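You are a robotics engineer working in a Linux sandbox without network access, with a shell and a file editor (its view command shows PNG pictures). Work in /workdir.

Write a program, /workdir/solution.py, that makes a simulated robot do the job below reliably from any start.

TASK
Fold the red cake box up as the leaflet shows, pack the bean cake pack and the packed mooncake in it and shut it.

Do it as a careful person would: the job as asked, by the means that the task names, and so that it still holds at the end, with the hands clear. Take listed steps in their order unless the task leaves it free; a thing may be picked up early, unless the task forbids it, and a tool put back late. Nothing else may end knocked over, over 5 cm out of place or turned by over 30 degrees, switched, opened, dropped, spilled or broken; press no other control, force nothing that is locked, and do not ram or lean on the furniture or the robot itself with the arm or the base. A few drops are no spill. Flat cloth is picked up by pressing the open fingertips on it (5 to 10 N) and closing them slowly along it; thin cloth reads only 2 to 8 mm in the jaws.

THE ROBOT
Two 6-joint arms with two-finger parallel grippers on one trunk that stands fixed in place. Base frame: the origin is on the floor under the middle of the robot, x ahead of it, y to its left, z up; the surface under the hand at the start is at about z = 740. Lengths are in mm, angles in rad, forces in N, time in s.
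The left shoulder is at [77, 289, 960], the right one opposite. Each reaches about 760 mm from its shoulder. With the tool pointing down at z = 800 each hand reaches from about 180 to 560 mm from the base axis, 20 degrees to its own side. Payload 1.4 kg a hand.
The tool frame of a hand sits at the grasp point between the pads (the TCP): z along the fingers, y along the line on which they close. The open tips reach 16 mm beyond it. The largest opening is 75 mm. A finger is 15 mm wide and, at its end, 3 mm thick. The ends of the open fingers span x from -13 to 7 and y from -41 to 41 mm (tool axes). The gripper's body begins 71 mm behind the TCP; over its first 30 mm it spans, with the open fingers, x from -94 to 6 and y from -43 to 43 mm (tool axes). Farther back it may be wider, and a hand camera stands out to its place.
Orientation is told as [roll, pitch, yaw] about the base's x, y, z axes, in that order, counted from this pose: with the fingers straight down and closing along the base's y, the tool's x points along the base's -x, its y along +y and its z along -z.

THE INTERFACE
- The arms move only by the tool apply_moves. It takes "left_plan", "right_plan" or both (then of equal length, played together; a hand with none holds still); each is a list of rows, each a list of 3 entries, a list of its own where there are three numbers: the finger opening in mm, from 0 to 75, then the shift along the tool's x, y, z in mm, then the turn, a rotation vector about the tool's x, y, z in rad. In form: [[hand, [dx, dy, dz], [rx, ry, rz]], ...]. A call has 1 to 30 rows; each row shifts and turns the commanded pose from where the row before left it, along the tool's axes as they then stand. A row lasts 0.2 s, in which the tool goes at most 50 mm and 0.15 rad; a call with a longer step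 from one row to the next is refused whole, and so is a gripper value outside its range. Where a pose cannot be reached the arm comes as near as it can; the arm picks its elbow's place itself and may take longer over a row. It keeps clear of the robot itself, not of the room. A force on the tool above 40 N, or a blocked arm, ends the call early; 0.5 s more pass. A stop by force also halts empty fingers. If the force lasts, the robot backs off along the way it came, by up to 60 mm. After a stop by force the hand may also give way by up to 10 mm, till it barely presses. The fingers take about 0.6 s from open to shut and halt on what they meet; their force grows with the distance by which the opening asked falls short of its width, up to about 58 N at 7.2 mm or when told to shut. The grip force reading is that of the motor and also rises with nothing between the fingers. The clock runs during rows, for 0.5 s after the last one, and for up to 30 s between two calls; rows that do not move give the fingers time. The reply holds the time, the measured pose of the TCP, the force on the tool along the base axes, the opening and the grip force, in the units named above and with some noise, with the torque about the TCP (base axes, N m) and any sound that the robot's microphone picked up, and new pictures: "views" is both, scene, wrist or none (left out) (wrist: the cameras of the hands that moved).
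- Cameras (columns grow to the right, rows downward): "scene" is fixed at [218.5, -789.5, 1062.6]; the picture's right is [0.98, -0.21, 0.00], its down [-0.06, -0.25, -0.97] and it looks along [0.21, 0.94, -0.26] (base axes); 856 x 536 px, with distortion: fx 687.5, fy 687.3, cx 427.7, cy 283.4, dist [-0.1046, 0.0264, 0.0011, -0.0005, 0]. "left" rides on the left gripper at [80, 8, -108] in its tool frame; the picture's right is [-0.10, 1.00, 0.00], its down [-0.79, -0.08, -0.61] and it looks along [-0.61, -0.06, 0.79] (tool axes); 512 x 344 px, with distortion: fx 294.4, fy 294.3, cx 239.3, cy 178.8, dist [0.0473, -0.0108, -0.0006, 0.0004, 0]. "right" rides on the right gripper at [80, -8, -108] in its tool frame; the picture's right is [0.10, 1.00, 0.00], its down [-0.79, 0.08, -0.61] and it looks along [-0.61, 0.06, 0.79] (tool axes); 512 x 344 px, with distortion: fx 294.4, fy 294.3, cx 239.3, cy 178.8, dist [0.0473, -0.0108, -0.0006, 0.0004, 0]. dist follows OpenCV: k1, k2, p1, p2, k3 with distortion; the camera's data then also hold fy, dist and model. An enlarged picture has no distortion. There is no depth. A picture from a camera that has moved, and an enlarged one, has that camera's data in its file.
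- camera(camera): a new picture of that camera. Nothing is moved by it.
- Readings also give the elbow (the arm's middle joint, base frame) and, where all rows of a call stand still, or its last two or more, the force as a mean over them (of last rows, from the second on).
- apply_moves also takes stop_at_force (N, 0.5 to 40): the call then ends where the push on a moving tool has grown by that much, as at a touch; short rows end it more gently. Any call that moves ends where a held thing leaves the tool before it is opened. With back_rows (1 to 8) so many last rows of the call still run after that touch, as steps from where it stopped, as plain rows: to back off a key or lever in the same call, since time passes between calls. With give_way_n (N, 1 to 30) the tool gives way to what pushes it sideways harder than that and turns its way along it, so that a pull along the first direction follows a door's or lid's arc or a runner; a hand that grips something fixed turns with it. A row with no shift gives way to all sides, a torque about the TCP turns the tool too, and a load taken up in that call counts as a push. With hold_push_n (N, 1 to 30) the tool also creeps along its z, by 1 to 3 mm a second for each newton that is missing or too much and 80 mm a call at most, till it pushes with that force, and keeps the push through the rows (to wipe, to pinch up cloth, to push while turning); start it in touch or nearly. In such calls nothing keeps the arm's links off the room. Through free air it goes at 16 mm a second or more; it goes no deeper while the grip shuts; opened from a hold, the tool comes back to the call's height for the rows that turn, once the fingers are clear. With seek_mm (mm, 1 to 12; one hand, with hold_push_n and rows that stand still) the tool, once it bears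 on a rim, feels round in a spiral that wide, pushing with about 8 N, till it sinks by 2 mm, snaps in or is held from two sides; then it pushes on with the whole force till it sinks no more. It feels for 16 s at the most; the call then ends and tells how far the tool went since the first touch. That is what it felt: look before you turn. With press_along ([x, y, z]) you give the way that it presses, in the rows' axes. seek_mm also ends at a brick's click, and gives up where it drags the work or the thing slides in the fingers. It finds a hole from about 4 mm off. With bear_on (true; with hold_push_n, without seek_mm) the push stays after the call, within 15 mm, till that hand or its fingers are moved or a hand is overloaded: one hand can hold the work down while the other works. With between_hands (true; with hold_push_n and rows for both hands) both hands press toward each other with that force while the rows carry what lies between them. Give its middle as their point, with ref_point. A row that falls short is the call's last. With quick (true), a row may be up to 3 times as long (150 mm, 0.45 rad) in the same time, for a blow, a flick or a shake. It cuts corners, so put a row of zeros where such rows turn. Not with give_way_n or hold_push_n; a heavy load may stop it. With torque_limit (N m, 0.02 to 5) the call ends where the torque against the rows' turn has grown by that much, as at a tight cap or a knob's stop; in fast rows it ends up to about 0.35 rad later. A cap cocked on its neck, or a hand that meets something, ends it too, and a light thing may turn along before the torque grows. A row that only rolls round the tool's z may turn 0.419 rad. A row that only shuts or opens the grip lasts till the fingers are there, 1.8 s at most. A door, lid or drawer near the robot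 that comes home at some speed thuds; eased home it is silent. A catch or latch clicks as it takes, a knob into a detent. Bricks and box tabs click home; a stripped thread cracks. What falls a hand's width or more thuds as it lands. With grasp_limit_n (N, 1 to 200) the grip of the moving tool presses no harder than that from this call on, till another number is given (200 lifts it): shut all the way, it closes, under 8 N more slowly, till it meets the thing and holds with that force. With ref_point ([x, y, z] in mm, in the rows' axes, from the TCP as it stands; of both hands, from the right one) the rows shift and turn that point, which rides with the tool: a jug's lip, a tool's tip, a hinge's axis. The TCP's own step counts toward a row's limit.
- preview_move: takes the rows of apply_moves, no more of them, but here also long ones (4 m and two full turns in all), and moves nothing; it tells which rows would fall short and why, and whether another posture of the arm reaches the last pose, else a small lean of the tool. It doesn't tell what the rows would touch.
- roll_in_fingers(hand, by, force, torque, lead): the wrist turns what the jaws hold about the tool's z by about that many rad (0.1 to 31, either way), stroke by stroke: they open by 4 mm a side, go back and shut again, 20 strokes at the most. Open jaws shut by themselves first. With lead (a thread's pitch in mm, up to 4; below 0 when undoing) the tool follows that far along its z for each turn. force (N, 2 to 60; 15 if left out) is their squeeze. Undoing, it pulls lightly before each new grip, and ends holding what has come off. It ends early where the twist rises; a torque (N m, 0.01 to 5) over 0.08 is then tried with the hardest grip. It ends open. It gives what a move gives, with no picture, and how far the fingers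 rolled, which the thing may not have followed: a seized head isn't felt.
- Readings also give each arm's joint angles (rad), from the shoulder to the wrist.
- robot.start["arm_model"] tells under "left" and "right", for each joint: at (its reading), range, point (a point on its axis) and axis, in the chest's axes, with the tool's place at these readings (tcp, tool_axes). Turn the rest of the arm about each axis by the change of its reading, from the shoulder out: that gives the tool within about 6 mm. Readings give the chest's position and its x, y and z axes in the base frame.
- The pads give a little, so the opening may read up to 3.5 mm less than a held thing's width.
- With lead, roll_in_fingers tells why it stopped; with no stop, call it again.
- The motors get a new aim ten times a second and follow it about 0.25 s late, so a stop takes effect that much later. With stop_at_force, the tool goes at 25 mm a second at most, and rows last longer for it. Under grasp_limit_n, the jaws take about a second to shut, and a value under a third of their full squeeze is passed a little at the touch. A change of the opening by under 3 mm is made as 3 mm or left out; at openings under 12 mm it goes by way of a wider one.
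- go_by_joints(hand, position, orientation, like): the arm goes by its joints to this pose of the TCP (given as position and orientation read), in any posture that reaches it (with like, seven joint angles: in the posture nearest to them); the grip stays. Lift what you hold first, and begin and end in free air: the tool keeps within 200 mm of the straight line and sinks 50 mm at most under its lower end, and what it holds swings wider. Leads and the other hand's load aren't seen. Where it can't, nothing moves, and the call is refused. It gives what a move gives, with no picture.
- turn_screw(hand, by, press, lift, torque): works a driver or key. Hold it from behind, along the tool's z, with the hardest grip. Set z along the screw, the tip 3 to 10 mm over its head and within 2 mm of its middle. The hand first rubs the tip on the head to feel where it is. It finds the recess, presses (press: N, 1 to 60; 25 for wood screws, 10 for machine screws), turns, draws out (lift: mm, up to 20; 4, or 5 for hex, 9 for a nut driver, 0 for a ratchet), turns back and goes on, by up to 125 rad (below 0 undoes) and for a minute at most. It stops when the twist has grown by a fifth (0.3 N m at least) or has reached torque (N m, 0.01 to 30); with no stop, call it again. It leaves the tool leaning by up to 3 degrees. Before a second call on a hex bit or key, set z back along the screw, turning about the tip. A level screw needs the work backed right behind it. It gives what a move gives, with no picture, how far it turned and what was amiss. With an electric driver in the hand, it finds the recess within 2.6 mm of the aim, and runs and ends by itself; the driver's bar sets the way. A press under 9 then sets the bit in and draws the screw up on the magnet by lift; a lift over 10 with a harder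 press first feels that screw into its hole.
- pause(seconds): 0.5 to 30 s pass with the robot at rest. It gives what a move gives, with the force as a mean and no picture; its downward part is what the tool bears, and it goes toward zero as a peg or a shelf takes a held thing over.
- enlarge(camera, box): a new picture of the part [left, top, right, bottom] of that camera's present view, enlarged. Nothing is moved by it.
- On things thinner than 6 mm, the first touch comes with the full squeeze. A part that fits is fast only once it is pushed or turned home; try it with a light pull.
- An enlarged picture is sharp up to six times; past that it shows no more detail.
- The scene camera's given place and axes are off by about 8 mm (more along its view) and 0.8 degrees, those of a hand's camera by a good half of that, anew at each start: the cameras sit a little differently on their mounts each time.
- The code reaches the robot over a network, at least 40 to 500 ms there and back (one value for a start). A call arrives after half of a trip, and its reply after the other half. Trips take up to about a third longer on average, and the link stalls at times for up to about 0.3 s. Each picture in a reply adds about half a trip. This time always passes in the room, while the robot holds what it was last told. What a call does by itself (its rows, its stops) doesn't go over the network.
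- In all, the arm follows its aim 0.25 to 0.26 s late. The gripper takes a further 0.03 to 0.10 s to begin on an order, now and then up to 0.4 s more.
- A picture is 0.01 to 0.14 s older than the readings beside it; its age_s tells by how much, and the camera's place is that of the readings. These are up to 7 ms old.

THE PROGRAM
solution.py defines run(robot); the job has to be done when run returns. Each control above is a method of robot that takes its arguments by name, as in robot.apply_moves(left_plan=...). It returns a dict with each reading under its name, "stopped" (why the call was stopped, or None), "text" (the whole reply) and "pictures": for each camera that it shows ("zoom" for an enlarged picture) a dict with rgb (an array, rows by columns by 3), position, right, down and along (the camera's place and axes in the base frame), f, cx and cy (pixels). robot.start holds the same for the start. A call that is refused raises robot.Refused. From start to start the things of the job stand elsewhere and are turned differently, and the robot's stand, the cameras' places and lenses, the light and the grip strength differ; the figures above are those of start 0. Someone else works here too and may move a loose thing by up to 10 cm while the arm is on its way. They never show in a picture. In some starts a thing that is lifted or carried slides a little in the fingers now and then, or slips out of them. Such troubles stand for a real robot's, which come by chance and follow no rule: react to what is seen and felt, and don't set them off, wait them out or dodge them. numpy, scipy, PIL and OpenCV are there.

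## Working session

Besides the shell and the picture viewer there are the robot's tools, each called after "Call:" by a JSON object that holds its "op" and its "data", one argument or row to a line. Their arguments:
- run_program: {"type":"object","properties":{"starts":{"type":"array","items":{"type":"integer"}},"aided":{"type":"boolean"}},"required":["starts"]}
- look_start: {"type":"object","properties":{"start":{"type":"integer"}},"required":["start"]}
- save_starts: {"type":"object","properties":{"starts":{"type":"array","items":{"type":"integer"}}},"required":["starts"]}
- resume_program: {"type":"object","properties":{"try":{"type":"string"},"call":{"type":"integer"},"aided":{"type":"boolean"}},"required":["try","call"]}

Start 0 reads:
time: 0.0
left_position: [318.8, 97.7, 953.0]
left_orientation: [-0.016, -0.005, -0.005]
left_force: [0.4, 0.4, 0.0]
left_wrist_torque: [-0.01, -0.01, 0.03]
left_opening: 74.9
left_finger_force: 0.1
left_joint angles: [0.585, 0.346, 0.0, 1.525, 1.258, 1.56, 0.579]
left_elbow: [150.8, 239.9, 1208.1]
right_position: [304.9, -136.0, 1012.2]
right_orientation: [0.017, -0.007, 0.0]
right_force: [0.4, -0.2, 0.5]
right_wrist_torque: [0.0, 0.02, 0.02]
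right_opening: 74.9
right_finger_force: 0.2
right_joint angles: [0.51, 0.225, 0.0, 1.443, 1.457, 1.559, 0.51]
right_elbow: [128.9, -261.1, 1217.0]
chest position: [-0.1, 0.0, 960.0]
chest axes: [[1.0, -0.0004, 0.0], [0.0004, 1.0, 0.0], [0.0, 0.0, 1.0]]
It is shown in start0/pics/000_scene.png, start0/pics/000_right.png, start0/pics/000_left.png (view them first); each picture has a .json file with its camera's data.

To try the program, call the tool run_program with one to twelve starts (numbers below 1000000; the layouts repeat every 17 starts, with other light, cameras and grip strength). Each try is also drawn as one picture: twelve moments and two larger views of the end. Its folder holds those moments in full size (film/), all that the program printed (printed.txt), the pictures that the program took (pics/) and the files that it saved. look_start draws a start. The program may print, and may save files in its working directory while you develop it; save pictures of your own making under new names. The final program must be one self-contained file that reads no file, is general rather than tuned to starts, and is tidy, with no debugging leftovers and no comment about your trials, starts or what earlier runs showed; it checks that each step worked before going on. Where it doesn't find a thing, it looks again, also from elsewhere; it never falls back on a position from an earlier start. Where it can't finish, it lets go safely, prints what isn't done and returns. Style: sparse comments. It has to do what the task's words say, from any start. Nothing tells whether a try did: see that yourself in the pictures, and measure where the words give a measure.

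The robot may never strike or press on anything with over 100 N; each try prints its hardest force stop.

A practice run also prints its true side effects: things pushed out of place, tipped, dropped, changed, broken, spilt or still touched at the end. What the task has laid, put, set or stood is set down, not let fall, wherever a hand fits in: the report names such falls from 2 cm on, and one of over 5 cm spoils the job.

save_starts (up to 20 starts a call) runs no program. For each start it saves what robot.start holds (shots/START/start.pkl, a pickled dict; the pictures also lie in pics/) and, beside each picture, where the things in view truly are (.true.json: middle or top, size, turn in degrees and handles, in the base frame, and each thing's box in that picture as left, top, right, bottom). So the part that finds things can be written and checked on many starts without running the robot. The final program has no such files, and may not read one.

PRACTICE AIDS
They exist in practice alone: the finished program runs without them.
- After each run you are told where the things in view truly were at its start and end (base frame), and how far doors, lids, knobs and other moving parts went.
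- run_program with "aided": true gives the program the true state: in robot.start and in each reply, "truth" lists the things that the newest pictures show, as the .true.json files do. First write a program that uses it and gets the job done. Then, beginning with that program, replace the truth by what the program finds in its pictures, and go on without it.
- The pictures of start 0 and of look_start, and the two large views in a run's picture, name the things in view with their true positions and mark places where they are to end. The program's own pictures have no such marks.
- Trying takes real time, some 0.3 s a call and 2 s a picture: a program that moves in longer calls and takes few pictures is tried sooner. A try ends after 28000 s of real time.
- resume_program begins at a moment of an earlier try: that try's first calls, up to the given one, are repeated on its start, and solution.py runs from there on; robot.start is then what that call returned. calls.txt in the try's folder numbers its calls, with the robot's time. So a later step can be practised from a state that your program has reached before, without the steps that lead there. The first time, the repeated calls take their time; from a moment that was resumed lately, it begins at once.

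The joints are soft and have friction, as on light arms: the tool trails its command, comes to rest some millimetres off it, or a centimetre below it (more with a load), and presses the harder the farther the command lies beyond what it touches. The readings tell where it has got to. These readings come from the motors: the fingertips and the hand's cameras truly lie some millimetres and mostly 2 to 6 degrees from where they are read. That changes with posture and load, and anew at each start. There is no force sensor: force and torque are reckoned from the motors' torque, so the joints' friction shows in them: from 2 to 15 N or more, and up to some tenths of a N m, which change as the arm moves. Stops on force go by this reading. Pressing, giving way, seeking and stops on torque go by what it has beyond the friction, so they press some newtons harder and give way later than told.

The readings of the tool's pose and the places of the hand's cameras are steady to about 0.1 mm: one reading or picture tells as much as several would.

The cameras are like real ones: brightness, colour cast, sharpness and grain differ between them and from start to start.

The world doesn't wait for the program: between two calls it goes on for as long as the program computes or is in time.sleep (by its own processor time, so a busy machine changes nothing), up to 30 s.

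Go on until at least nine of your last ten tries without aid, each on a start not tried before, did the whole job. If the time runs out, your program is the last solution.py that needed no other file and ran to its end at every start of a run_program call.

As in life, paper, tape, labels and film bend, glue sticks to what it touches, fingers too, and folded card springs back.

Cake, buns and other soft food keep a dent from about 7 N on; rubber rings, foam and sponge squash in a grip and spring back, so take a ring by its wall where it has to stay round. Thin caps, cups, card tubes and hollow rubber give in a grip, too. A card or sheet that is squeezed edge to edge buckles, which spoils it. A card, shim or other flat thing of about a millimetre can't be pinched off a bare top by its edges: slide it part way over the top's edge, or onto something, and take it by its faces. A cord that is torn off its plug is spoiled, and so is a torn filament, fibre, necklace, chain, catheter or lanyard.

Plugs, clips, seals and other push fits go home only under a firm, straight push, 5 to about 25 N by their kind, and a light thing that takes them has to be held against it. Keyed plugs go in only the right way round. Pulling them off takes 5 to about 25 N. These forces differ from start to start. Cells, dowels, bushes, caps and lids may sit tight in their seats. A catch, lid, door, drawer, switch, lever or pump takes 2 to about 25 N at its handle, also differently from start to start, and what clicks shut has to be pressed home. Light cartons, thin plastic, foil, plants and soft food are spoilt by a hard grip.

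```bash
cd /workdir; ls -laR . | head -50; cat start0/pics/*.json; nproc; free -g; python3 -V
```

```text
.:
total 16
drwxr-xr-x  4 agent agent 4096 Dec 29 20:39 .
drwxr-xr-x 22 root  root  4096 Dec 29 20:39 ..
drwxr-xr-x  2 agent agent 4096 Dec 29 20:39 pics
drwxr-xr-x  3 agent agent 4096 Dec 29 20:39 start0

./pics:
total 8
drwxr-xr-x 2 agent agent 4096 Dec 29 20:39 .
drwxr-xr-x 4 agent agent 4096 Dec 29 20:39 ..

./start0:
total 12
drwxr-xr-x 3 agent agent 4096 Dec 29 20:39 .
drwxr-xr-x 4 agent agent 4096 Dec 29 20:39 ..
drwxr-xr-x 2 agent agent 4096 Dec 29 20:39 pics

./start0/pics:
total 1088
drwxr-xr-x 2 agent agent   4096 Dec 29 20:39 .
drwxr-xr-x 3 agent agent   4096 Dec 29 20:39 ..
-rw-r--r-- 1 agent agent    275 Jan  1  1970 000_left.json
-rw-r--r-- 1 agent agent 269018 Jan  1  1970 000_left.png
-rw-r--r-- 1 agent agent    275 Jan  1  1970 000_right.json
-rw-r--r-- 1 agent agent 263158 Jan  1  1970 000_right.png
-rw-r--r-- 1 agent agent    276 Jan  1  1970 000_scene.json
-rw-r--r-- 1 agent agent 556944 Jan  1  1970 000_scene.png
{"position": [239.0, 108.8, 1060.1], "right": [0.1022, 0.9946, -0.0151], "down": [0.7839, -0.0712, 0.6167], "along": [0.6124, -0.075, -0.787], "f": 294.4, "cx": 239.3, "cy": 178.8, "fy": 294.3, "dist": [0.0473, -0.0108, -0.0006, 0.0004, 0], "model": "radial", "age_s": 0.128}{"position": [223.6, -145.7, 1120.1], "right": [-0.0981, 0.9951, 0.0165], "down": [0.783, 0.0669, 0.6183], "along": [0.6141, 0.0736, -0.7857], "f": 294.4, "cx": 239.3, "cy": 178.8, "fy": 294.3, "dist": [0.0473, -0.0108, -0.0006, 0.0004, 0], "model": "radial", "age_s": 0.103}{"position": [218.5, -789.5, 1062.6], "right": [0.9767, -0.2147, 0.0], "down": [-0.0557, -0.2534, -0.9657], "along": [0.2073, 0.9432, -0.2595], "f": 687.5, "cx": 427.7, "cy": 283.4, "fy": 687.3,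 "dist": [-0.1046, 0.0264, 0.0011, -0.0005, 0], "model": "radial", "age_s": 0.135}2
               total        used        free      shared  buff/cache   available
Mem:               3           0           3           0           0           3
Swap:              0           0           0
Python 3.13.15
```

View /workdir/start0/pics/000_scene.png

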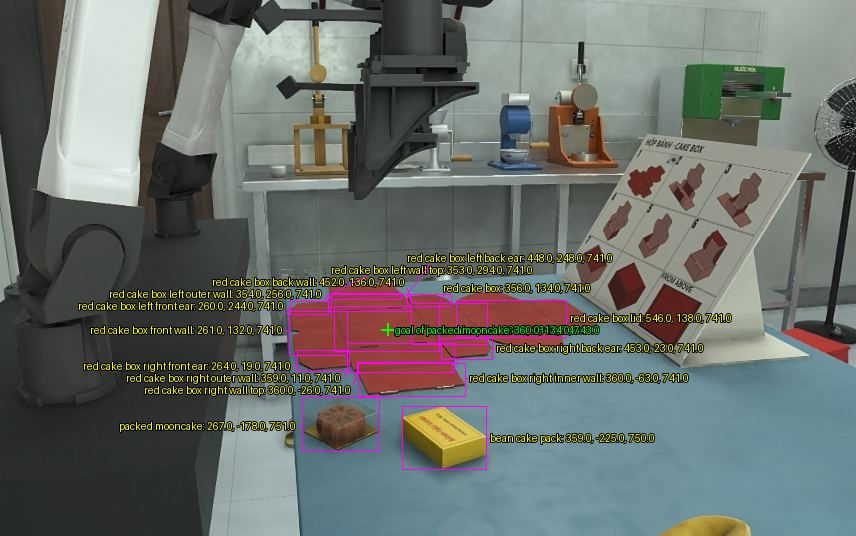

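View /workdir/start0/pics/000_right.png

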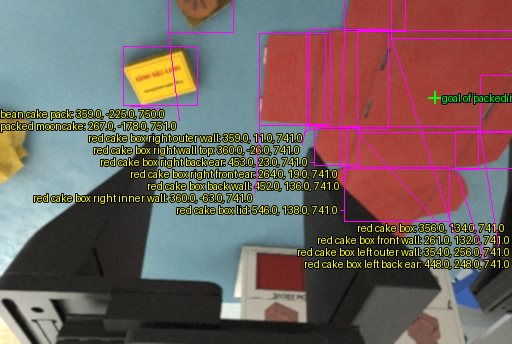

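View /workdir/start0/pics/000_left.png

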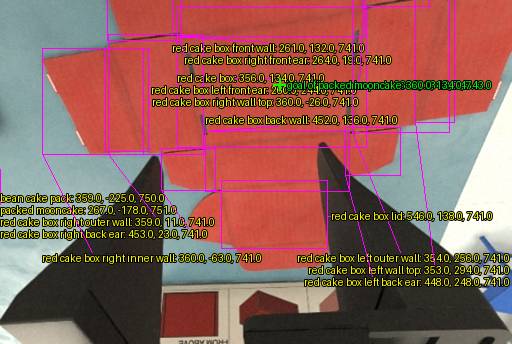

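Call:
{"op": "save_starts", "data": {
  "starts": [0,1,2,3,4,5,6,7,8,9,10,11,12,13,14,15,16]
}}

```text
shots/0: start.pkl, pics/000_scene.true.json, pics/000_right.true.json, pics/000_left.true.json
shots/1: start.pkl, pics/000_scene.true.json, pics/000_right.true.json, pics/000_left.true.json
shots/2: start.pkl, pics/000_scene.true.json, pics/000_right.true.json, pics/000_left.true.json
shots/3: start.pkl, pics/000_scene.true.json, pics/000_right.true.json, pics/000_left.true.json
shots/4: start.pkl, pics/000_scene.true.json, pics/000_right.true.json, pics/000_left.true.json
shots/5: start.pkl, pics/000_scene.true.json, pics/000_right.true.json, pics/000_left.true.json
shots/6: start.pkl, pics/000_scene.true.json, pics/000_right.true.json, pics/000_left.true.json
shots/7: start.pkl, pics/000_scene.true.json, pics/000_right.true.json, pics/000_left.true.json
shots/8: start.pkl, pics/000_scene.true.json, pics/000_right.true.json, pics/000_left.true.json
shots/9: start.pkl, pics/000_scene.true.json, pics/000_right.true.json, pics/000_left.true.json
shots/10: start.pkl, pics/000_scene.true.json, pics/000_right.true.json, pics/000_left.true.json
shots/11: start.pkl, pics/000_scene.true.json, pics/000_right.true.json, pics/000_left.true.json
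shots/12: start.pkl, pics/000_scene.true.json, pics/000_right.true.json, pics/000_left.true.json
shots/13: start.pkl, pics/000_scene.true.json, pics/000_right.true.json, pics/000_left.true.json
shots/14: start.pkl, pics/000_scene.true.json, pics/000_right.true.json, pics/000_left.true.json
shots/15: start.pkl, pics/000_scene.true.json, pics/000_right.true.json, pics/000_left.true.json
shots/16: start.pkl, pics/000_scene.true.json, pics/000_right.true.json, pics/000_left.true.json
```

```bash
cd /workdir; ls -R shots/0; cat shots/0/pics/000_scene.true.json; echo; python3 -c "
import pickle
d=pickle.load(open('shots/0/start.pkl','rb'))
for k,v in d.items():
    if k=='pictures':
        for c,p in v.items(): print(c,{a:(b if a!='rgb' else b.shape) for a,b in p.items()})
    else: print(k,':',v)
"
```

```text
shots/0:
pics
start.pkl

shots/0/pics:
000_left.json
000_left.png
000_left.true.json
000_right.json
000_right.png
000_right.true.json
000_scene.json
000_scene.png
000_scene.true.json
{"time_s": 0.0, "things": [{"name": "red cake box", "centre": [356.0, 134.0, 741.0], "size": [176.0, 123.0, 3.0], "yaw": -89.0, "tilt": 0, "foot_top_z": [740.0, 743.0], "box": [334, 306, 439, 351]}, {"name": "bean cake pack", "centre": [359.0, -225.0, 750.0], "size": [75.0, 48.0, 20.0], "yaw": 109.0, "tilt": 0, "foot_top_z": [740.0, 760.0], "box": [402, 406, 486, 469]}, {"name": "red cake box inside", "top": [360.0, 134.0, 743.0], "size": [132.0, 96.0], "yaw": -89.0}, {"name": "packed mooncake", "centre": [267.0, -178.0, 751.0], "size": [55.0, 55.0, 22.0], "yaw": 124.0, "tilt": 0, "foot_top_z": [740.0, 762.0], "box": [302, 397, 379, 451]}, {"name": "red cake box front wall", "centre": [261.0, 132.0, 741.0], "moves": "turns", "axis": [-0.02, 1.0, 0.0], "pivot": [295.0, 132.0, 741.0], "now":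 0.0, "shut_open": [90.0, 0.0], "box": [289, 311, 347, 355]}, {"name": "red cake box right outer wall", "centre": [359.0, 11.0, 741.0], "moves": "turns", "axis": [-1.0, -0.02, 0.0], "pivot": [358.0, 45.0, 741.0], "now": 0.0, "shut_open": [90.0, 0.0], "box": [347, 343, 454, 372]}, {"name": "red cake box right front ear", "centre": [264.0, 19.0, 741.0], "handles": [[269.0, -2.0, 741.0]], "moves": "turns", "axis": [-1.0, -0.02, 0.0], "pivot": [262.0, 47.0, 741.0], "now": -0.0, "shut_open": [90.0, 0.0], "box": [297, 350, 349, 371]}, {"name": "red cake box right wall top", "centre": [360.0, -26.0, 741.0], "moves": "turns", "axis": [-1.0, -0.02, 0.0], "pivot": [360.0, -23.0, 741.0], "now": 0.0, "shut_open": [90.0, 0.0], "box": [357, 362, 452, 372]}, {"name": "red cake box back wall", "centre": [452.0, 136.0, 741.0], "moves": "turns", "axis": [0.02, -1.0, 0.0], "pivot": [418.0, 135.0, 741.0], "now": -0.0, "shut_open": [90.0, 0.0], "box": [411, 303, 487, 344]}, {"name": "red cake box left front ear", "centre": [260.0, 244.0, 741.0], "handles": [[263.0, 266.0, 741.0]], "moves": "turns", "axis": [1.0, 0.02, 0.0], "pivot": [258.0, 217.0, 741.0], "now": -0.0, "shut_open": [90.0, 0.0], "box": [290, 301, 331, 314]}, {"name": "red cake box right back ear", "centre": [453.0, 23.0, 741.0], "handles": [[449.0, 1.0, 741.0]], "moves": "turns", "axis": [-1.0, -0.02, 0.0], "pivot": [454.0, 51.0, 741.0], "now": 0.0, "shut_open": [90.0, 0.0], "box": [441, 338, 492, 359]}, {"name": "red cake box left outer wall", "centre": [354.0, 256.0, 741.0], "moves": "turns", "axis": [1.0, 0.02, 0.0], "pivot": [355.0, 222.0, 741.0], "now": 0.0, "shut_open": [90.0, 0.0], "box": [328, 294, 411, 311]}, {"name": "red cake box right inner wall", "centre": [360.0, -63.0, 741.0], "handles": [[361.0, -89.0, 741.0]],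 "moves": "turns", "axis": [-1.0, -0.02, 0.0], "pivot": [360.0, -29.0, 741.0], "now": 0.0, "shut_open": [90.0, 0.0], "box": [358, 363, 465, 396]}, {"name": "red cake box left wall top", "centre": [353.0, 294.0, 741.0], "moves": "turns", "axis": [1.0, 0.02, 0.0], "pivot": [353.0, 290.0, 741.0], "now": 0.0, "shut_open": [90.0, 0.0], "box": [331, 293, 401, 299]}, {"name": "red cake box left back ear", "centre": [448.0, 248.0, 741.0], "handles": [[444.0, 270.0, 741.0]], "moves": "turns", "axis": [1.0, 0.02, 0.0], "pivot": [451.0, 221.0, 741.0], "now": 0.0, "shut_open": [90.0, 0.0], "box": [407, 294, 451, 306]}, {"name": "red cake box lid", "centre": [546.0, 138.0, 741.0], "moves": "turns", "axis": [0.02, -1.0, 0.0], "pivot": [486.0, 136.0, 741.0], "now": -0.0, "shut_open": [90.0, 0.0], "box": [456, 300, 566, 337]}]}
stopped : None
text : time: 0.0
left_position: [318.8, 97.7, 953.0]
left_orientation: [-0.016, -0.005, -0.005]
left_force: [0.4, 0.4, 0.0]
left_wrist_torque: [-0.01, -0.01, 0.03]
left_opening: 74.9
left_finger_force: 0.1
left_joint angles: [0.585, 0.346, 0.0, 1.525, 1.258, 1.56, 0.579]
left_elbow: [150.8, 239.9, 1208.1]
right_position: [304.9, -136.0, 1012.2]
right_orientation: [0.017, -0.007, 0.0]
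right_force: [0.4, -0.2, 0.5]
right_wrist_torque: [0.0, 0.02, 0.02]
right_opening: 74.9
right_finger_force: 0.2
right_joint angles: [0.51, 0.225, 0.0, 1.443, 1.457, 1.559, 0.51]
right_elbow: [128.9, -261.1, 1217.0]
chest position: [-0.1, 0.0, 960.0]
chest axes: [[1.0, -0.0004, 0.0], [0.0004, 1.0, 0.0], [0.0, 0.0, 1.0]]
time : 0.0
left_position : [318.8, 97.7, 953.0]
left_orientation : [-0.016, -0.005, -0.005]
left_force : [0.4, 0.4, 0.0]
left_wrist_torque : [-0.01, -0.01, 0.03]
left_opening : 74.9
left_finger_force : 0.1
left_joint angles : [0.585, 0.346, 0.0, 1.525, 1.258, 1.56, 0.579]
left_elbow : [150.8, 239.9, 1208.1]
right_position : [304.9, -136.0, 1012.2]
right_orientation : [0.017, -0.007, 0.0]
right_force : [0.4, -0.2, 0.5]
right_wrist_torque : [0.0, 0.02, 0.02]
right_opening : 74.9
right_finger_force : 0.2
right_joint angles : [0.51, 0.225, 0.0, 1.443, 1.457, 1.559, 0.51]
right_elbow : [128.9, -261.1, 1217.0]
chest position : [-0.1, 0.0, 960.0]
chest axes : [[1.0, -0.0004, 0.0], [0.0004, 1.0, 0.0], [0.0, 0.0, 1.0]]
scene {'position': array([ 218.5, -789.5, 1062.6]), 'right': array([ 0.9767, -0.2147,  0.    ]), 'down': array([-0.0557, -0.2534, -0.9657]), 'along': array([ 0.2073,  0.9432, -0.2595]), 'f': 687.5, 'cx': 427.7, 'cy': 283.4, 'fy': 687.3, 'dist': array([-0.1046,  0.0264,  0.0011, -0.0005,  0.    ]), 'model': 'radial', 'age_s': 0.135, 'rgb': (536, 856, 3)}
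right {'position': array([ 223.6, -145.7, 1120.1]), 'right': array([-0.0981,  0.9951,  0.0165]), 'down': array([0.783 , 0.0669, 0.6183]), 'along': array([ 0.6141,  0.0736, -0.7857]), 'f': 294.4, 'cx': 239.3, 'cy': 178.8, 'fy': 294.3, 'dist': array([ 0.0473, -0.0108, -0.0006,  0.0004,  0.    ]), 'model': 'radial', 'age_s': 0.103, 'rgb': (344, 512, 3)}
left {'position': array([ 239. ,  108.8, 1060.1]), 'right': array([ 0.1022,  0.9946, -0.0151]), 'down': array([ 0.7839, -0.0712,  0.6167]), 'along': array([ 0.6124, -0.075 , -0.787 ]), 'f': 294.4, 'cx': 239.3, 'cy': 178.8, 'fy': 294.3, 'dist': array([ 0.0473, -0.0108, -0.0006,  0.0004,  0.    ]), 'model': 'radial', 'age_s': 0.128, 'rgb': (344, 512, 3)}
arm_model : {'left': {'at': [0.58469, 0.34505, 0.0, 1.52455, 1.25891, 1.56032, 0.58032], 'range': [[-2.58309, 3.01942], [-1.53589, 2.05949], [0.0, 0.0], [0.03491, 3.05433], [-1.53589, 1.53589], [0.03491, 3.10669], [-2.05949, 2.05949]], 'point': [[60.0, 300.0, -40.9], [76.7, 288.9, 0.0], [76.7, 288.9, 0.0], [151.1, 239.6, 248.4], [361.1, 100.7, 233.6], [394.9, 78.3, 160.2], [362.1, 99.6, 124.4]], 'axis': [[0.0, 0.0, -1.0], [0.552, 0.8339, 0.0], [0.0, 0.0, 0.0], [0.552, 0.8339, 0.0], [0.552, 0.8339, 0.0], [0.8338, -0.5519, 0.013], [-0.0051, 0.0159, 0.9999]], 'slides': [False, False, False, False, False, False, False], 'tcp': [318.8, 97.7, -6.9], 'tool_axes': [[-1.0, 0.0045, -0.0052], [0.0046, 0.9999, -0.0158], [0.0051, -0.0159, -0.9999]]}, 'right': {'at': [0.51051, 0.22585, 0.0, 1.44321, 1.45805, 1.55928, 0.50964], 'range': [[-2.58309, 3.01942], [-1.53589, 2.05949], [0.0, 0.0], [0.03491, 3.05433], [-1.53589, 1.53589], [0.03491, 3.10669], [-2.05949, 2.05949]], 'point': [[60.0, -300.0, -40.9], [77.4, -290.2, 0.0], [77.4, -290.2, 0.0], [129.0, -261.3, 257.3], [346.9, -139.3, 293.0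], [382.3, -119.5, 219.6], [348.1, -138.2, 183.7]], 'axis': [[0.0, 0.0, 1.0], [-0.4886, 0.8725, 0.0], [0.0, 0.0, 0.0], [-0.4886, 0.8725, 0.0], [-0.4886, 0.8725, 0.0], [-0.8724, -0.4886, -0.0145], [0.007, 0.0172, -0.9998]], 'slides': [False, False, False, False, False, False, False], 'tcp': [305.0, -136.0, 52.4], 'tool_axes': [[-1.0, -0.0008, -0.007], [-0.0009, 0.9999, 0.0172], [0.007, 0.0172, -0.9998]]}}
```

View /workdir/shots/0/pics/000_scene.png

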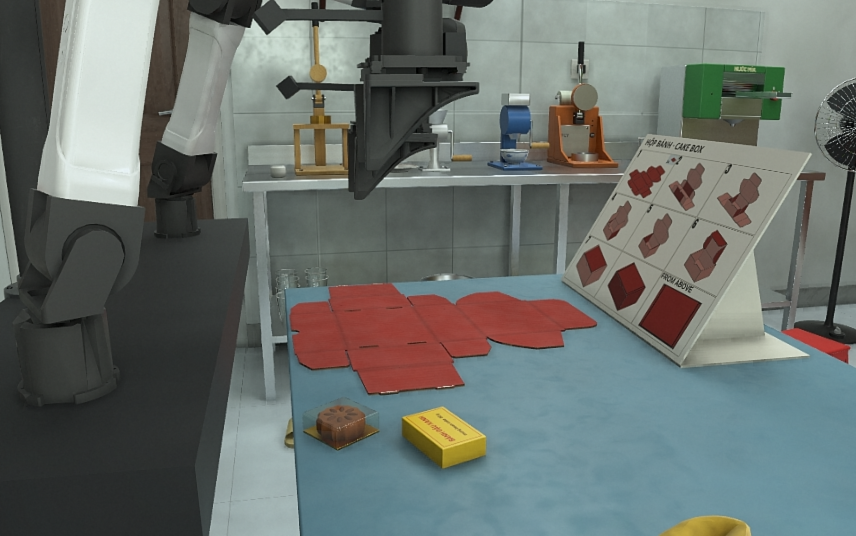

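```bash
cd /workdir; python3 -c "
import json,pickle
for s in range(17):
    d=pickle.load(open(f'shots/{s}/start.pkl','rb'))
    T={}
    for c in ['scene','left','right']:
        for t in json.load(open(f'shots/{s}/pics/000_{c}.true.json'))['things']: T[t['name']]=t
    print(s, 'L',d['left_position'],'R',d['right_position'],'chest',d['chest position'],d['chest axes'][0], 'scene',d['pictures']['scene']['position'],d['pictures']['scene']['along'])
    for n,t in T.items():
        if 'moves' not in t: print('   ',n,t.get('centre',t.get('top')),t['size'],t['yaw'])
    print('    ',[n.replace('red cake box ','') for n in T if 'moves' in T[n]].__len__())
"
python3 -c "
from PIL import Image
for k,r in enumerate([range(0,6),range(6,12),range(12,17)]):
    W=Image.new('RGB',(856*2,536*3))
    for i,s in enumerate(r):
        W.paste(Image.open(f'shots/{s}/pics/000_scene.png'),((i%2)*856,(i//2)*536))
    W.save(f'/tmp/m{k}.png')
"
```

```text
0 L [318.8, 97.7, 953.0] R [304.9, -136.0, 1012.2] chest [-0.1, 0.0, 960.0] [1.0, -0.0004, 0.0] scene [ 218.5 -789.5 1062.6] [ 0.2073  0.9432 -0.2595]
    red cake box [356.0, 134.0, 741.0] [176.0, 123.0, 3.0] -89.0
    bean cake pack [359.0, -225.0, 750.0] [75.0, 48.0, 20.0] 109.0
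    red cake box inside [360.0, 134.0, 743.0] [132.0, 96.0] -89.0
    packed mooncake [267.0, -178.0, 751.0] [55.0, 55.0, 22.0] 124.0
     12
1 L [354.3, 173.4, 952.4] R [252.6, -470.5, 970.1] chest [-0.0, 0.0, 960.0] [1.0, -0.0004, 0.0] scene [ 120.1  819.  1062.5] [ 0.4027 -0.8801 -0.2517]
    red cake box [379.0, 122.0, 741.0] [176.0, 123.0, 3.0] -80.0
    bean cake pack [292.0, -196.0, 750.0] [75.0, 48.0, 20.0] 46.0
    red cake box inside [383.0, 123.0, 743.0] [132.0, 96.0] -80.0
    packed mooncake [425.0, -250.0, 751.0] [55.0, 55.0, 22.0] -151.0
     12
2 L [300.3, 142.7, 998.9] R [278.9, -436.9, 982.0] chest [-0.2, -0.1, 959.8] [1.0, -0.0004, 0.0] scene [ 394.3  846.5 1273.9] [ 0.0969 -0.8551 -0.5094]
    red cake box [383.0, 148.0, 741.0] [176.0, 123.0, 3.0] -70.0
    bean cake pack [421.0, -172.0, 750.0] [75.0, 48.0, 20.0] -59.0
    red cake box inside [387.0, 149.0, 743.0] [132.0, 96.0] -70.0
    packed mooncake [596.0, -11.0, 751.0] [55.0, 55.0, 22.0] 10.0Traceback (most recent call last):
  File "<string>", line 10, in <module>
    if 'moves' not in t: print('   ',n,t.get('centre',t.get('top')),t['size'],t['yaw'])
                                                                    ~^^^^^^^^
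KeyError: 'size'
```

View /tmp/m0.png

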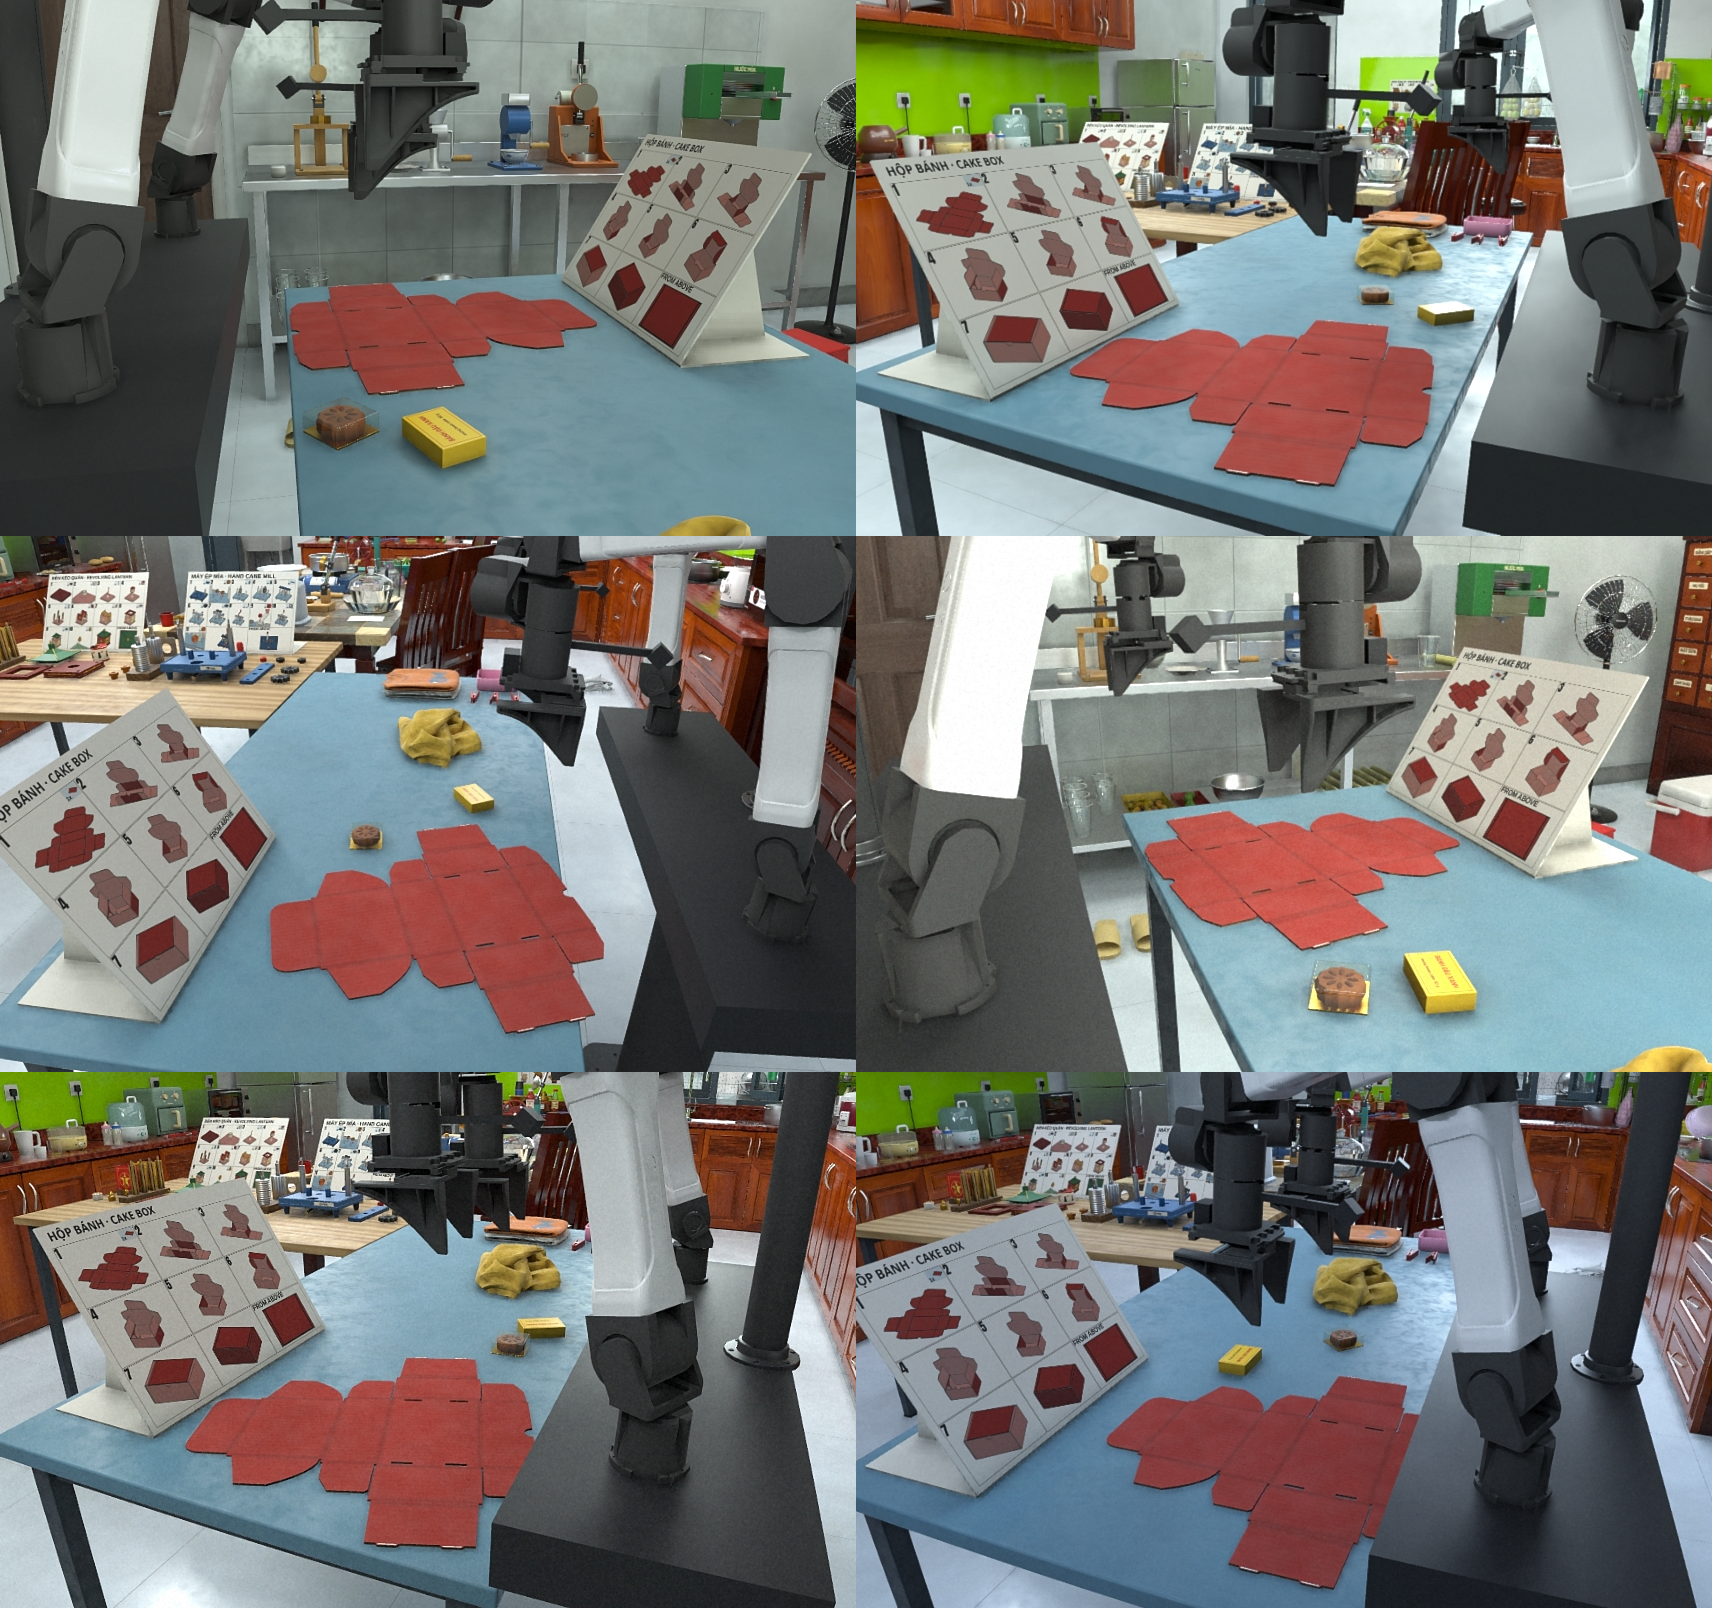

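```bash
cd /workdir; python3 -c "
import json,pickle
names=set()
for s in range(17):
    d=pickle.load(open(f'shots/{s}/start.pkl','rb'))
    T={}
    for c in ['scene','left','right']:
        for t in json.load(open(f'shots/{s}/pics/000_{c}.true.json'))['things']: T[t['name']]=t
    print(s, 'L',d['left_position'],'R',d['right_position'], 'scene',d['pictures']['scene']['position'])
    print('    ',[(n[:8],t.get('centre')[:2],t['yaw']) for n,t in T.items() if 'moves' not in t and 'size' in t and 'centre' in t])
    for n,t in T.items():
        if n not in names and s>0: print('       NEW',t)
        names.add(n)
"

```

```text
0 L [318.8, 97.7, 953.0] R [304.9, -136.0, 1012.2] scene [ 218.5 -789.5 1062.6]
     [('red cake', [356.0, 134.0], -89.0), ('bean cak', [359.0, -225.0], 109.0), ('packed m', [267.0, -178.0], 124.0)]
1 L [354.3, 173.4, 952.4] R [252.6, -470.5, 970.1] scene [ 120.1  819.  1062.5]
     [('red cake', [379.0, 122.0], -80.0), ('bean cak', [292.0, -196.0], 46.0), ('packed m', [425.0, -250.0], -151.0)]
       NEW {'name': 'red cake box left inner wall', 'centre': [347.0, 316.0, 741.0], 'handles': [[342.0, 341.0, 741.0]], 'moves': 'turns', 'axis': [0.99, 0.17, 0.0], 'pivot': [352.0, 283.0, 741.0], 'now': 0.0, 'shut_open': [90.0, 0.0]}
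       NEW {'name': 'red cake box left lid wing', 'centre': [550.0, 255.0, 741.0], 'handles': [[558.0, 282.0, 741.0]], 'moves': 'turns', 'axis': [0.99, 0.17, 0.0], 'pivot': [552.0, 229.0, 741.0], 'now': 0.0, 'shut_open': [90.0, 0.0]}
2 L [300.3, 142.7, 998.9] R [278.9, -436.9, 982.0] scene [ 394.3  846.5 1273.9]
     [('red cake', [383.0, 148.0], -70.0), ('bean cak', [421.0, -172.0], -59.0), ('packed m', [596.0, -11.0], 10.0)]
       NEW {'name': 'yellow t-shirt', 'centre': [527.0, -456.0, 766.0], 'corners': [[465.0, -535.0, 771.0], [626.0, -547.0, 747.0], [561.0, -347.0, 748.0], [416.0, -421.0, 745.0]], 'top_z': 813.0, 'own_corners': [[545.0, -464.0, 741.0], [511.0, -406.0, 741.0], [489.0, -369.0, 745.0], [593.0, -529.0, 741.0]], 'lies_open': 0.24, 'neck': [526.0, -341.0, 741.0], 'box': [158, 140, 311, 247]}
3 L [281.1, 438.0, 950.9] R [354.5, -173.8, 952.5] scene [ 130.6 -730.3 1115.8]
     [('red cake', [412.0, 86.0], -84.0), ('bean cak', [474.0, -263.0], -105.0), ('packed m', [382.0, -238.0], -31.0)]
       NEW {'name': 'red cake box right lid wing', 'centre': [611.0, 3.0, 741.0], 'handles': [[626.0, -21.0, 741.0]], 'moves': 'turns', 'axis': [-0.99, -0.1, 0.0], 'pivot': [606.0, 29.0, 741.0], 'now': 0.0, 'shut_open': [90.0, 0.0], 'box': [346, 204, 355, 212]}
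4 L [307.6, 128.1, 1004.6] R [312.4, -125.1, 974.3] scene [  49.2  823.4 1173.6]
     [('red cake', [336.0, 132.0], -71.0), ('bean cak', [290.0, -262.0], 28.0), ('packed m', [319.0, -171.0], 93.0)]
5 L [356.8, 163.8, 953.0] R [360.6, -159.8, 952.3] scene [  88.2  826.  1207.1]
     [('red cake', [271.0, 136.0], -88.0), ('bean cak', [502.0, -81.0], 90.0), ('packed m', [364.0, -229.0], 138.0)]
6 L [360.2, 166.4, 952.6] R [264.0, -462.7, 1013.6] scene [ 113.7  791.5 1168.7]
     [('red cake', [318.0, 136.0], -94.0), ('bean cak', [357.0, -264.0], 72.0), ('packed m', [236.0, -146.0], -1.0)]
7 L [357.6, 171.9, 952.5] R [346.0, -190.2, 952.2] scene [ 274.   840.9 1153.3]
     [('red cake', [407.0, 87.0], -89.0), ('bean cak', [609.0, -89.0], -141.0), ('packed m', [374.0, -236.0], -12.0)]
8 L [250.7, 379.1, 971.2] R [272.7, 2.1, 953.0] scene [-325.9 1619.9 1202.5]
     [('red cake', [222.0, 234.0], -84.0), ('bean cak', [267.0, -43.0], -3.0), ('packed m', [356.0, 37.0], 10.0)]
9 L [349.5, 249.4, 951.4] R [294.5, -412.7, 950.8] scene [ 351.7  942.5 1131.8]
     [('red cake', [311.0, 195.0], -92.0), ('bean cak', [317.0, -83.0], -63.0), ('packed m', [537.0, -97.0], 52.0)]
10 L [365.5, 160.3, 952.3] R [309.9, -127.4, 999.2] scene [ -22.7  785.8 1246.9]
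     [('red cake', [391.0, 180.0], -104.0), ('bean cak', [476.0, -198.0], -91.0), ('packed m', [324.0, -206.0], 41.0)]
11 L [300.4, 390.8, 948.8] R [323.8, -290.8, 1017.6] scene [   2.8 1138.  1233.8]
     [('red cake', [298.0, -2.0], -90.0), ('bean cak', [460.0, -225.0], -129.0), ('packed m', [354.0, -341.0], 140.0)]
12 L [267.8, 50.0, 952.9] R [331.6, -213.6, 984.5] scene [  72.4  684.  1254.9]
     [('red cake', [325.0, 46.0], -87.0), ('bean cak', [509.0, -232.0], 88.0), ('packed m', [331.0, -347.0], 177.0)]
13 L [342.6, 278.3, 951.6] R [386.0, -430.1, 944.6] scene [  97.  1260.1 1177.7]
     [('red cake', [431.0, 265.0], -81.0), ('bean cak', [468.0, -48.0], -32.0), ('packed m', [363.0, -38.0], -28.0)]
14 L [319.9, 235.7, 1028.3] R [273.5, -25.8, 979.4] scene [  56.8  892.7 1187.1]
     [('red cake', [288.0, 208.0], -67.0), ('bean cak', [301.0, -202.0], 52.0), ('packed m', [252.0, -75.0], 11.0)]
15 L [322.2, 85.6, 953.1] R [251.4, -478.6, 1007.1] scene [ -13.4  760.9 1107.6]
     [('red cake', [321.0, 102.0], -92.0), ('bean cak', [218.0, -178.0], -93.0), ('packed m', [496.0, -256.0], 56.0)]
16 L [352.2, 180.5, 952.9] R [272.5, -445.4, 978.6] scene [ 343.8  904.1 1080.7]
     [('red cake', [313.0, 169.0], -83.0), ('bean cak', [511.0, -170.0], 4.0), ('packed m', [360.0, -186.0], -173.0)]
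```

View /tmp/m1.png

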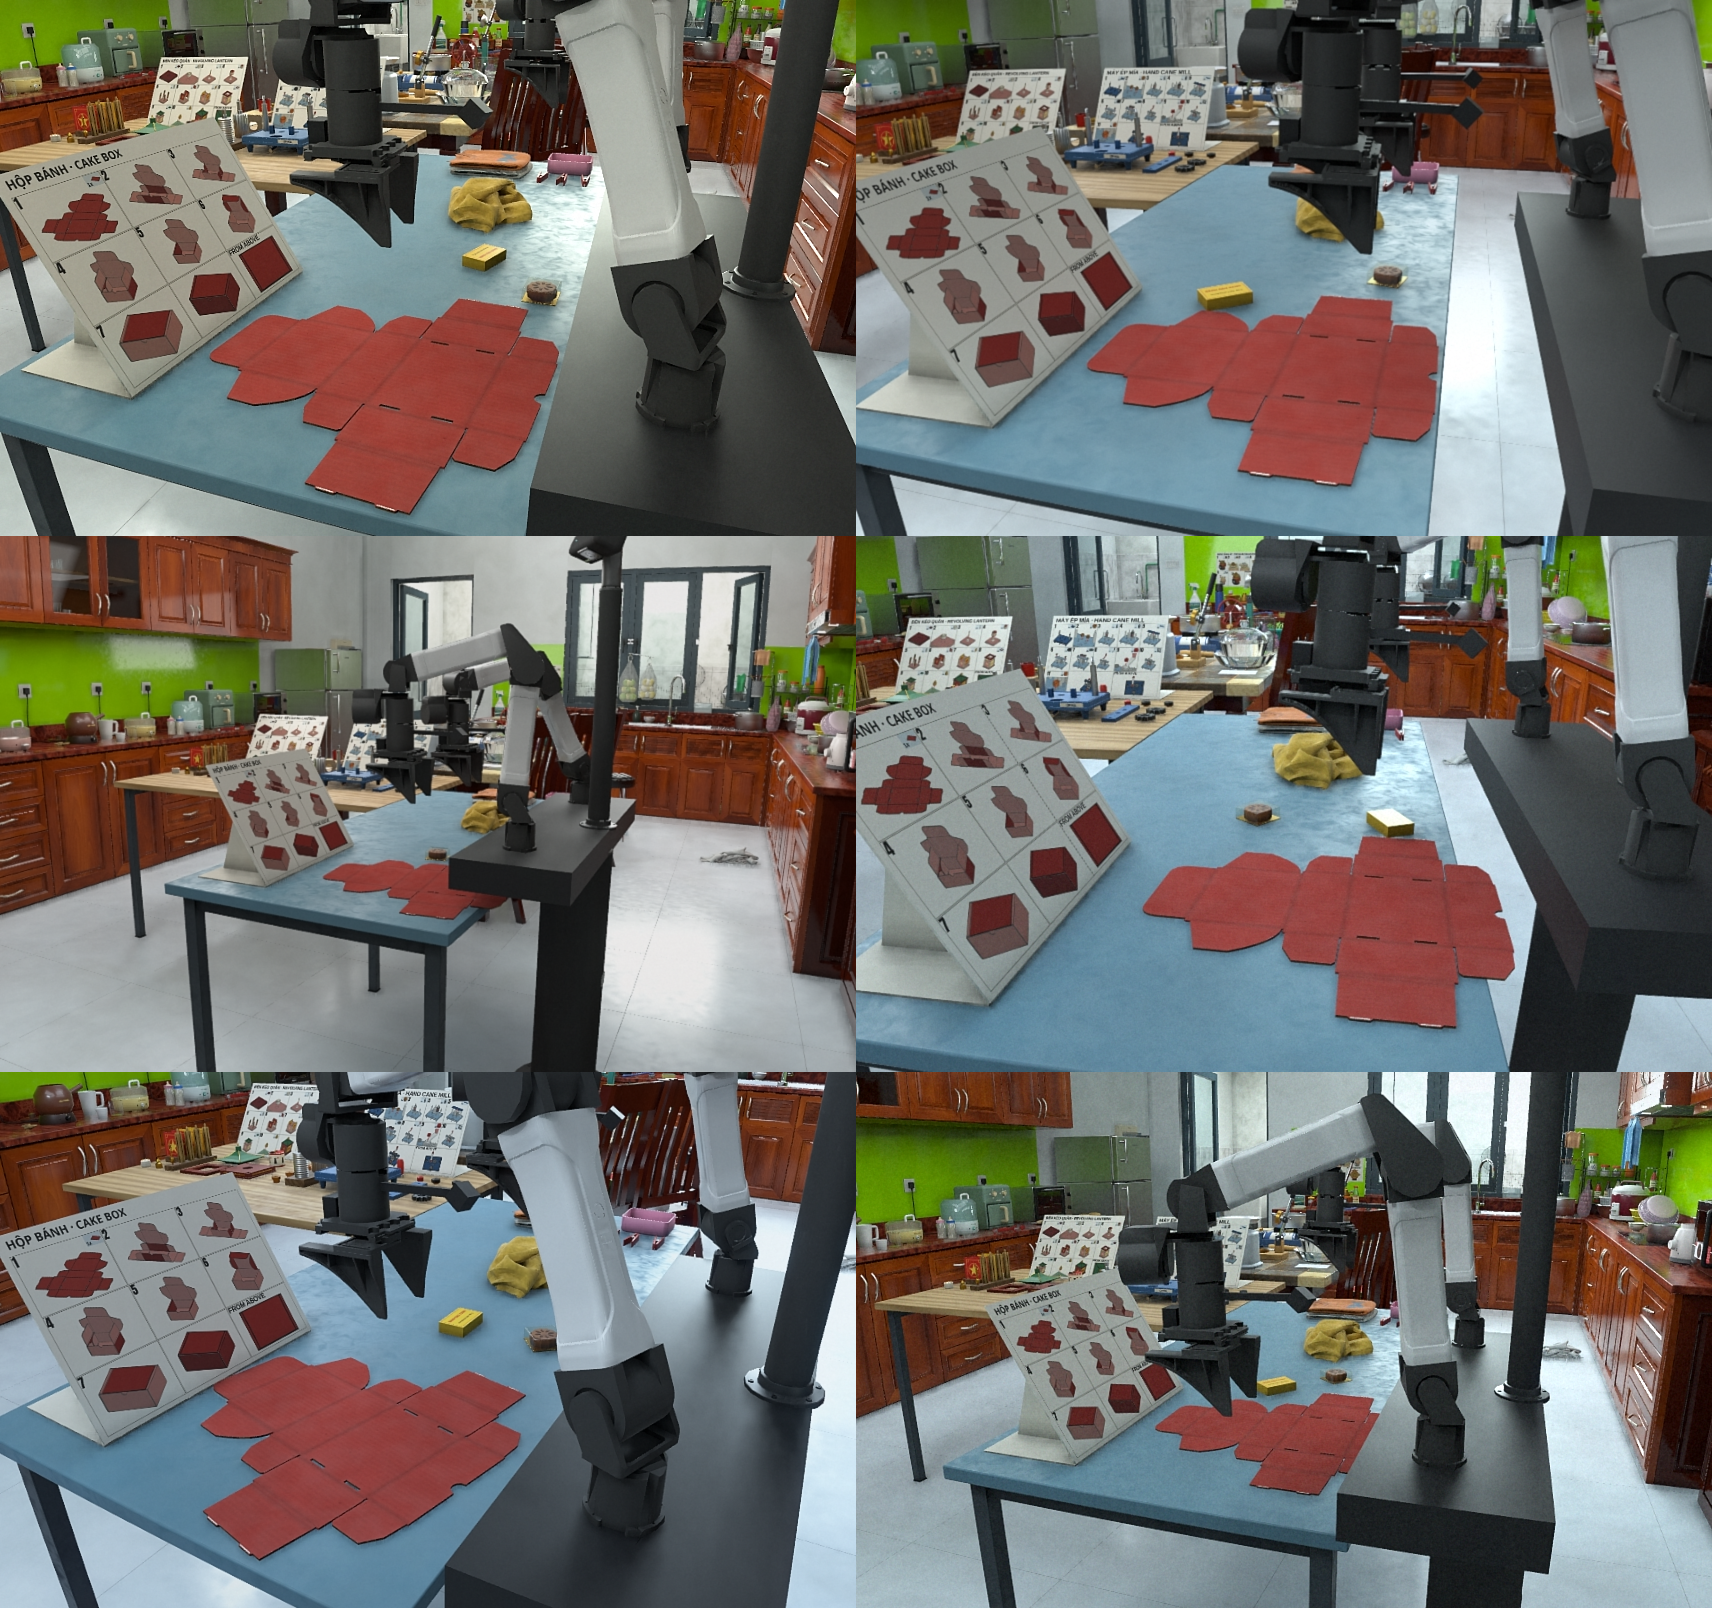

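```bash
cd /workdir; cat > solution.py <<'E'
import numpy as np, json
from PIL import Image
def run(robot):
    print(robot.start.keys())
    print(json.dumps(robot.start['truth']))
    for i,b in enumerate([[0,140,170,300],[100,140,270,300],[20,230,190,390],[130,230,330,390],[200,300,600,520],[350,100,560,260]]):
        r=robot.enlarge(camera='scene',box=b)
        Image.fromarray(r['pictures']['zoom']['rgb']).save(f'z{i}.png')
        print({k:v for k,v in r['pictures']['zoom'].items() if k!='rgb'}, r['pictures']['zoom']['rgb'].shape)
        print(r['text'])
    print(json.dumps(r['truth']))
    print([x for x in dir(robot) if not x.startswith('_')])
E
```

```text
(no output)
```

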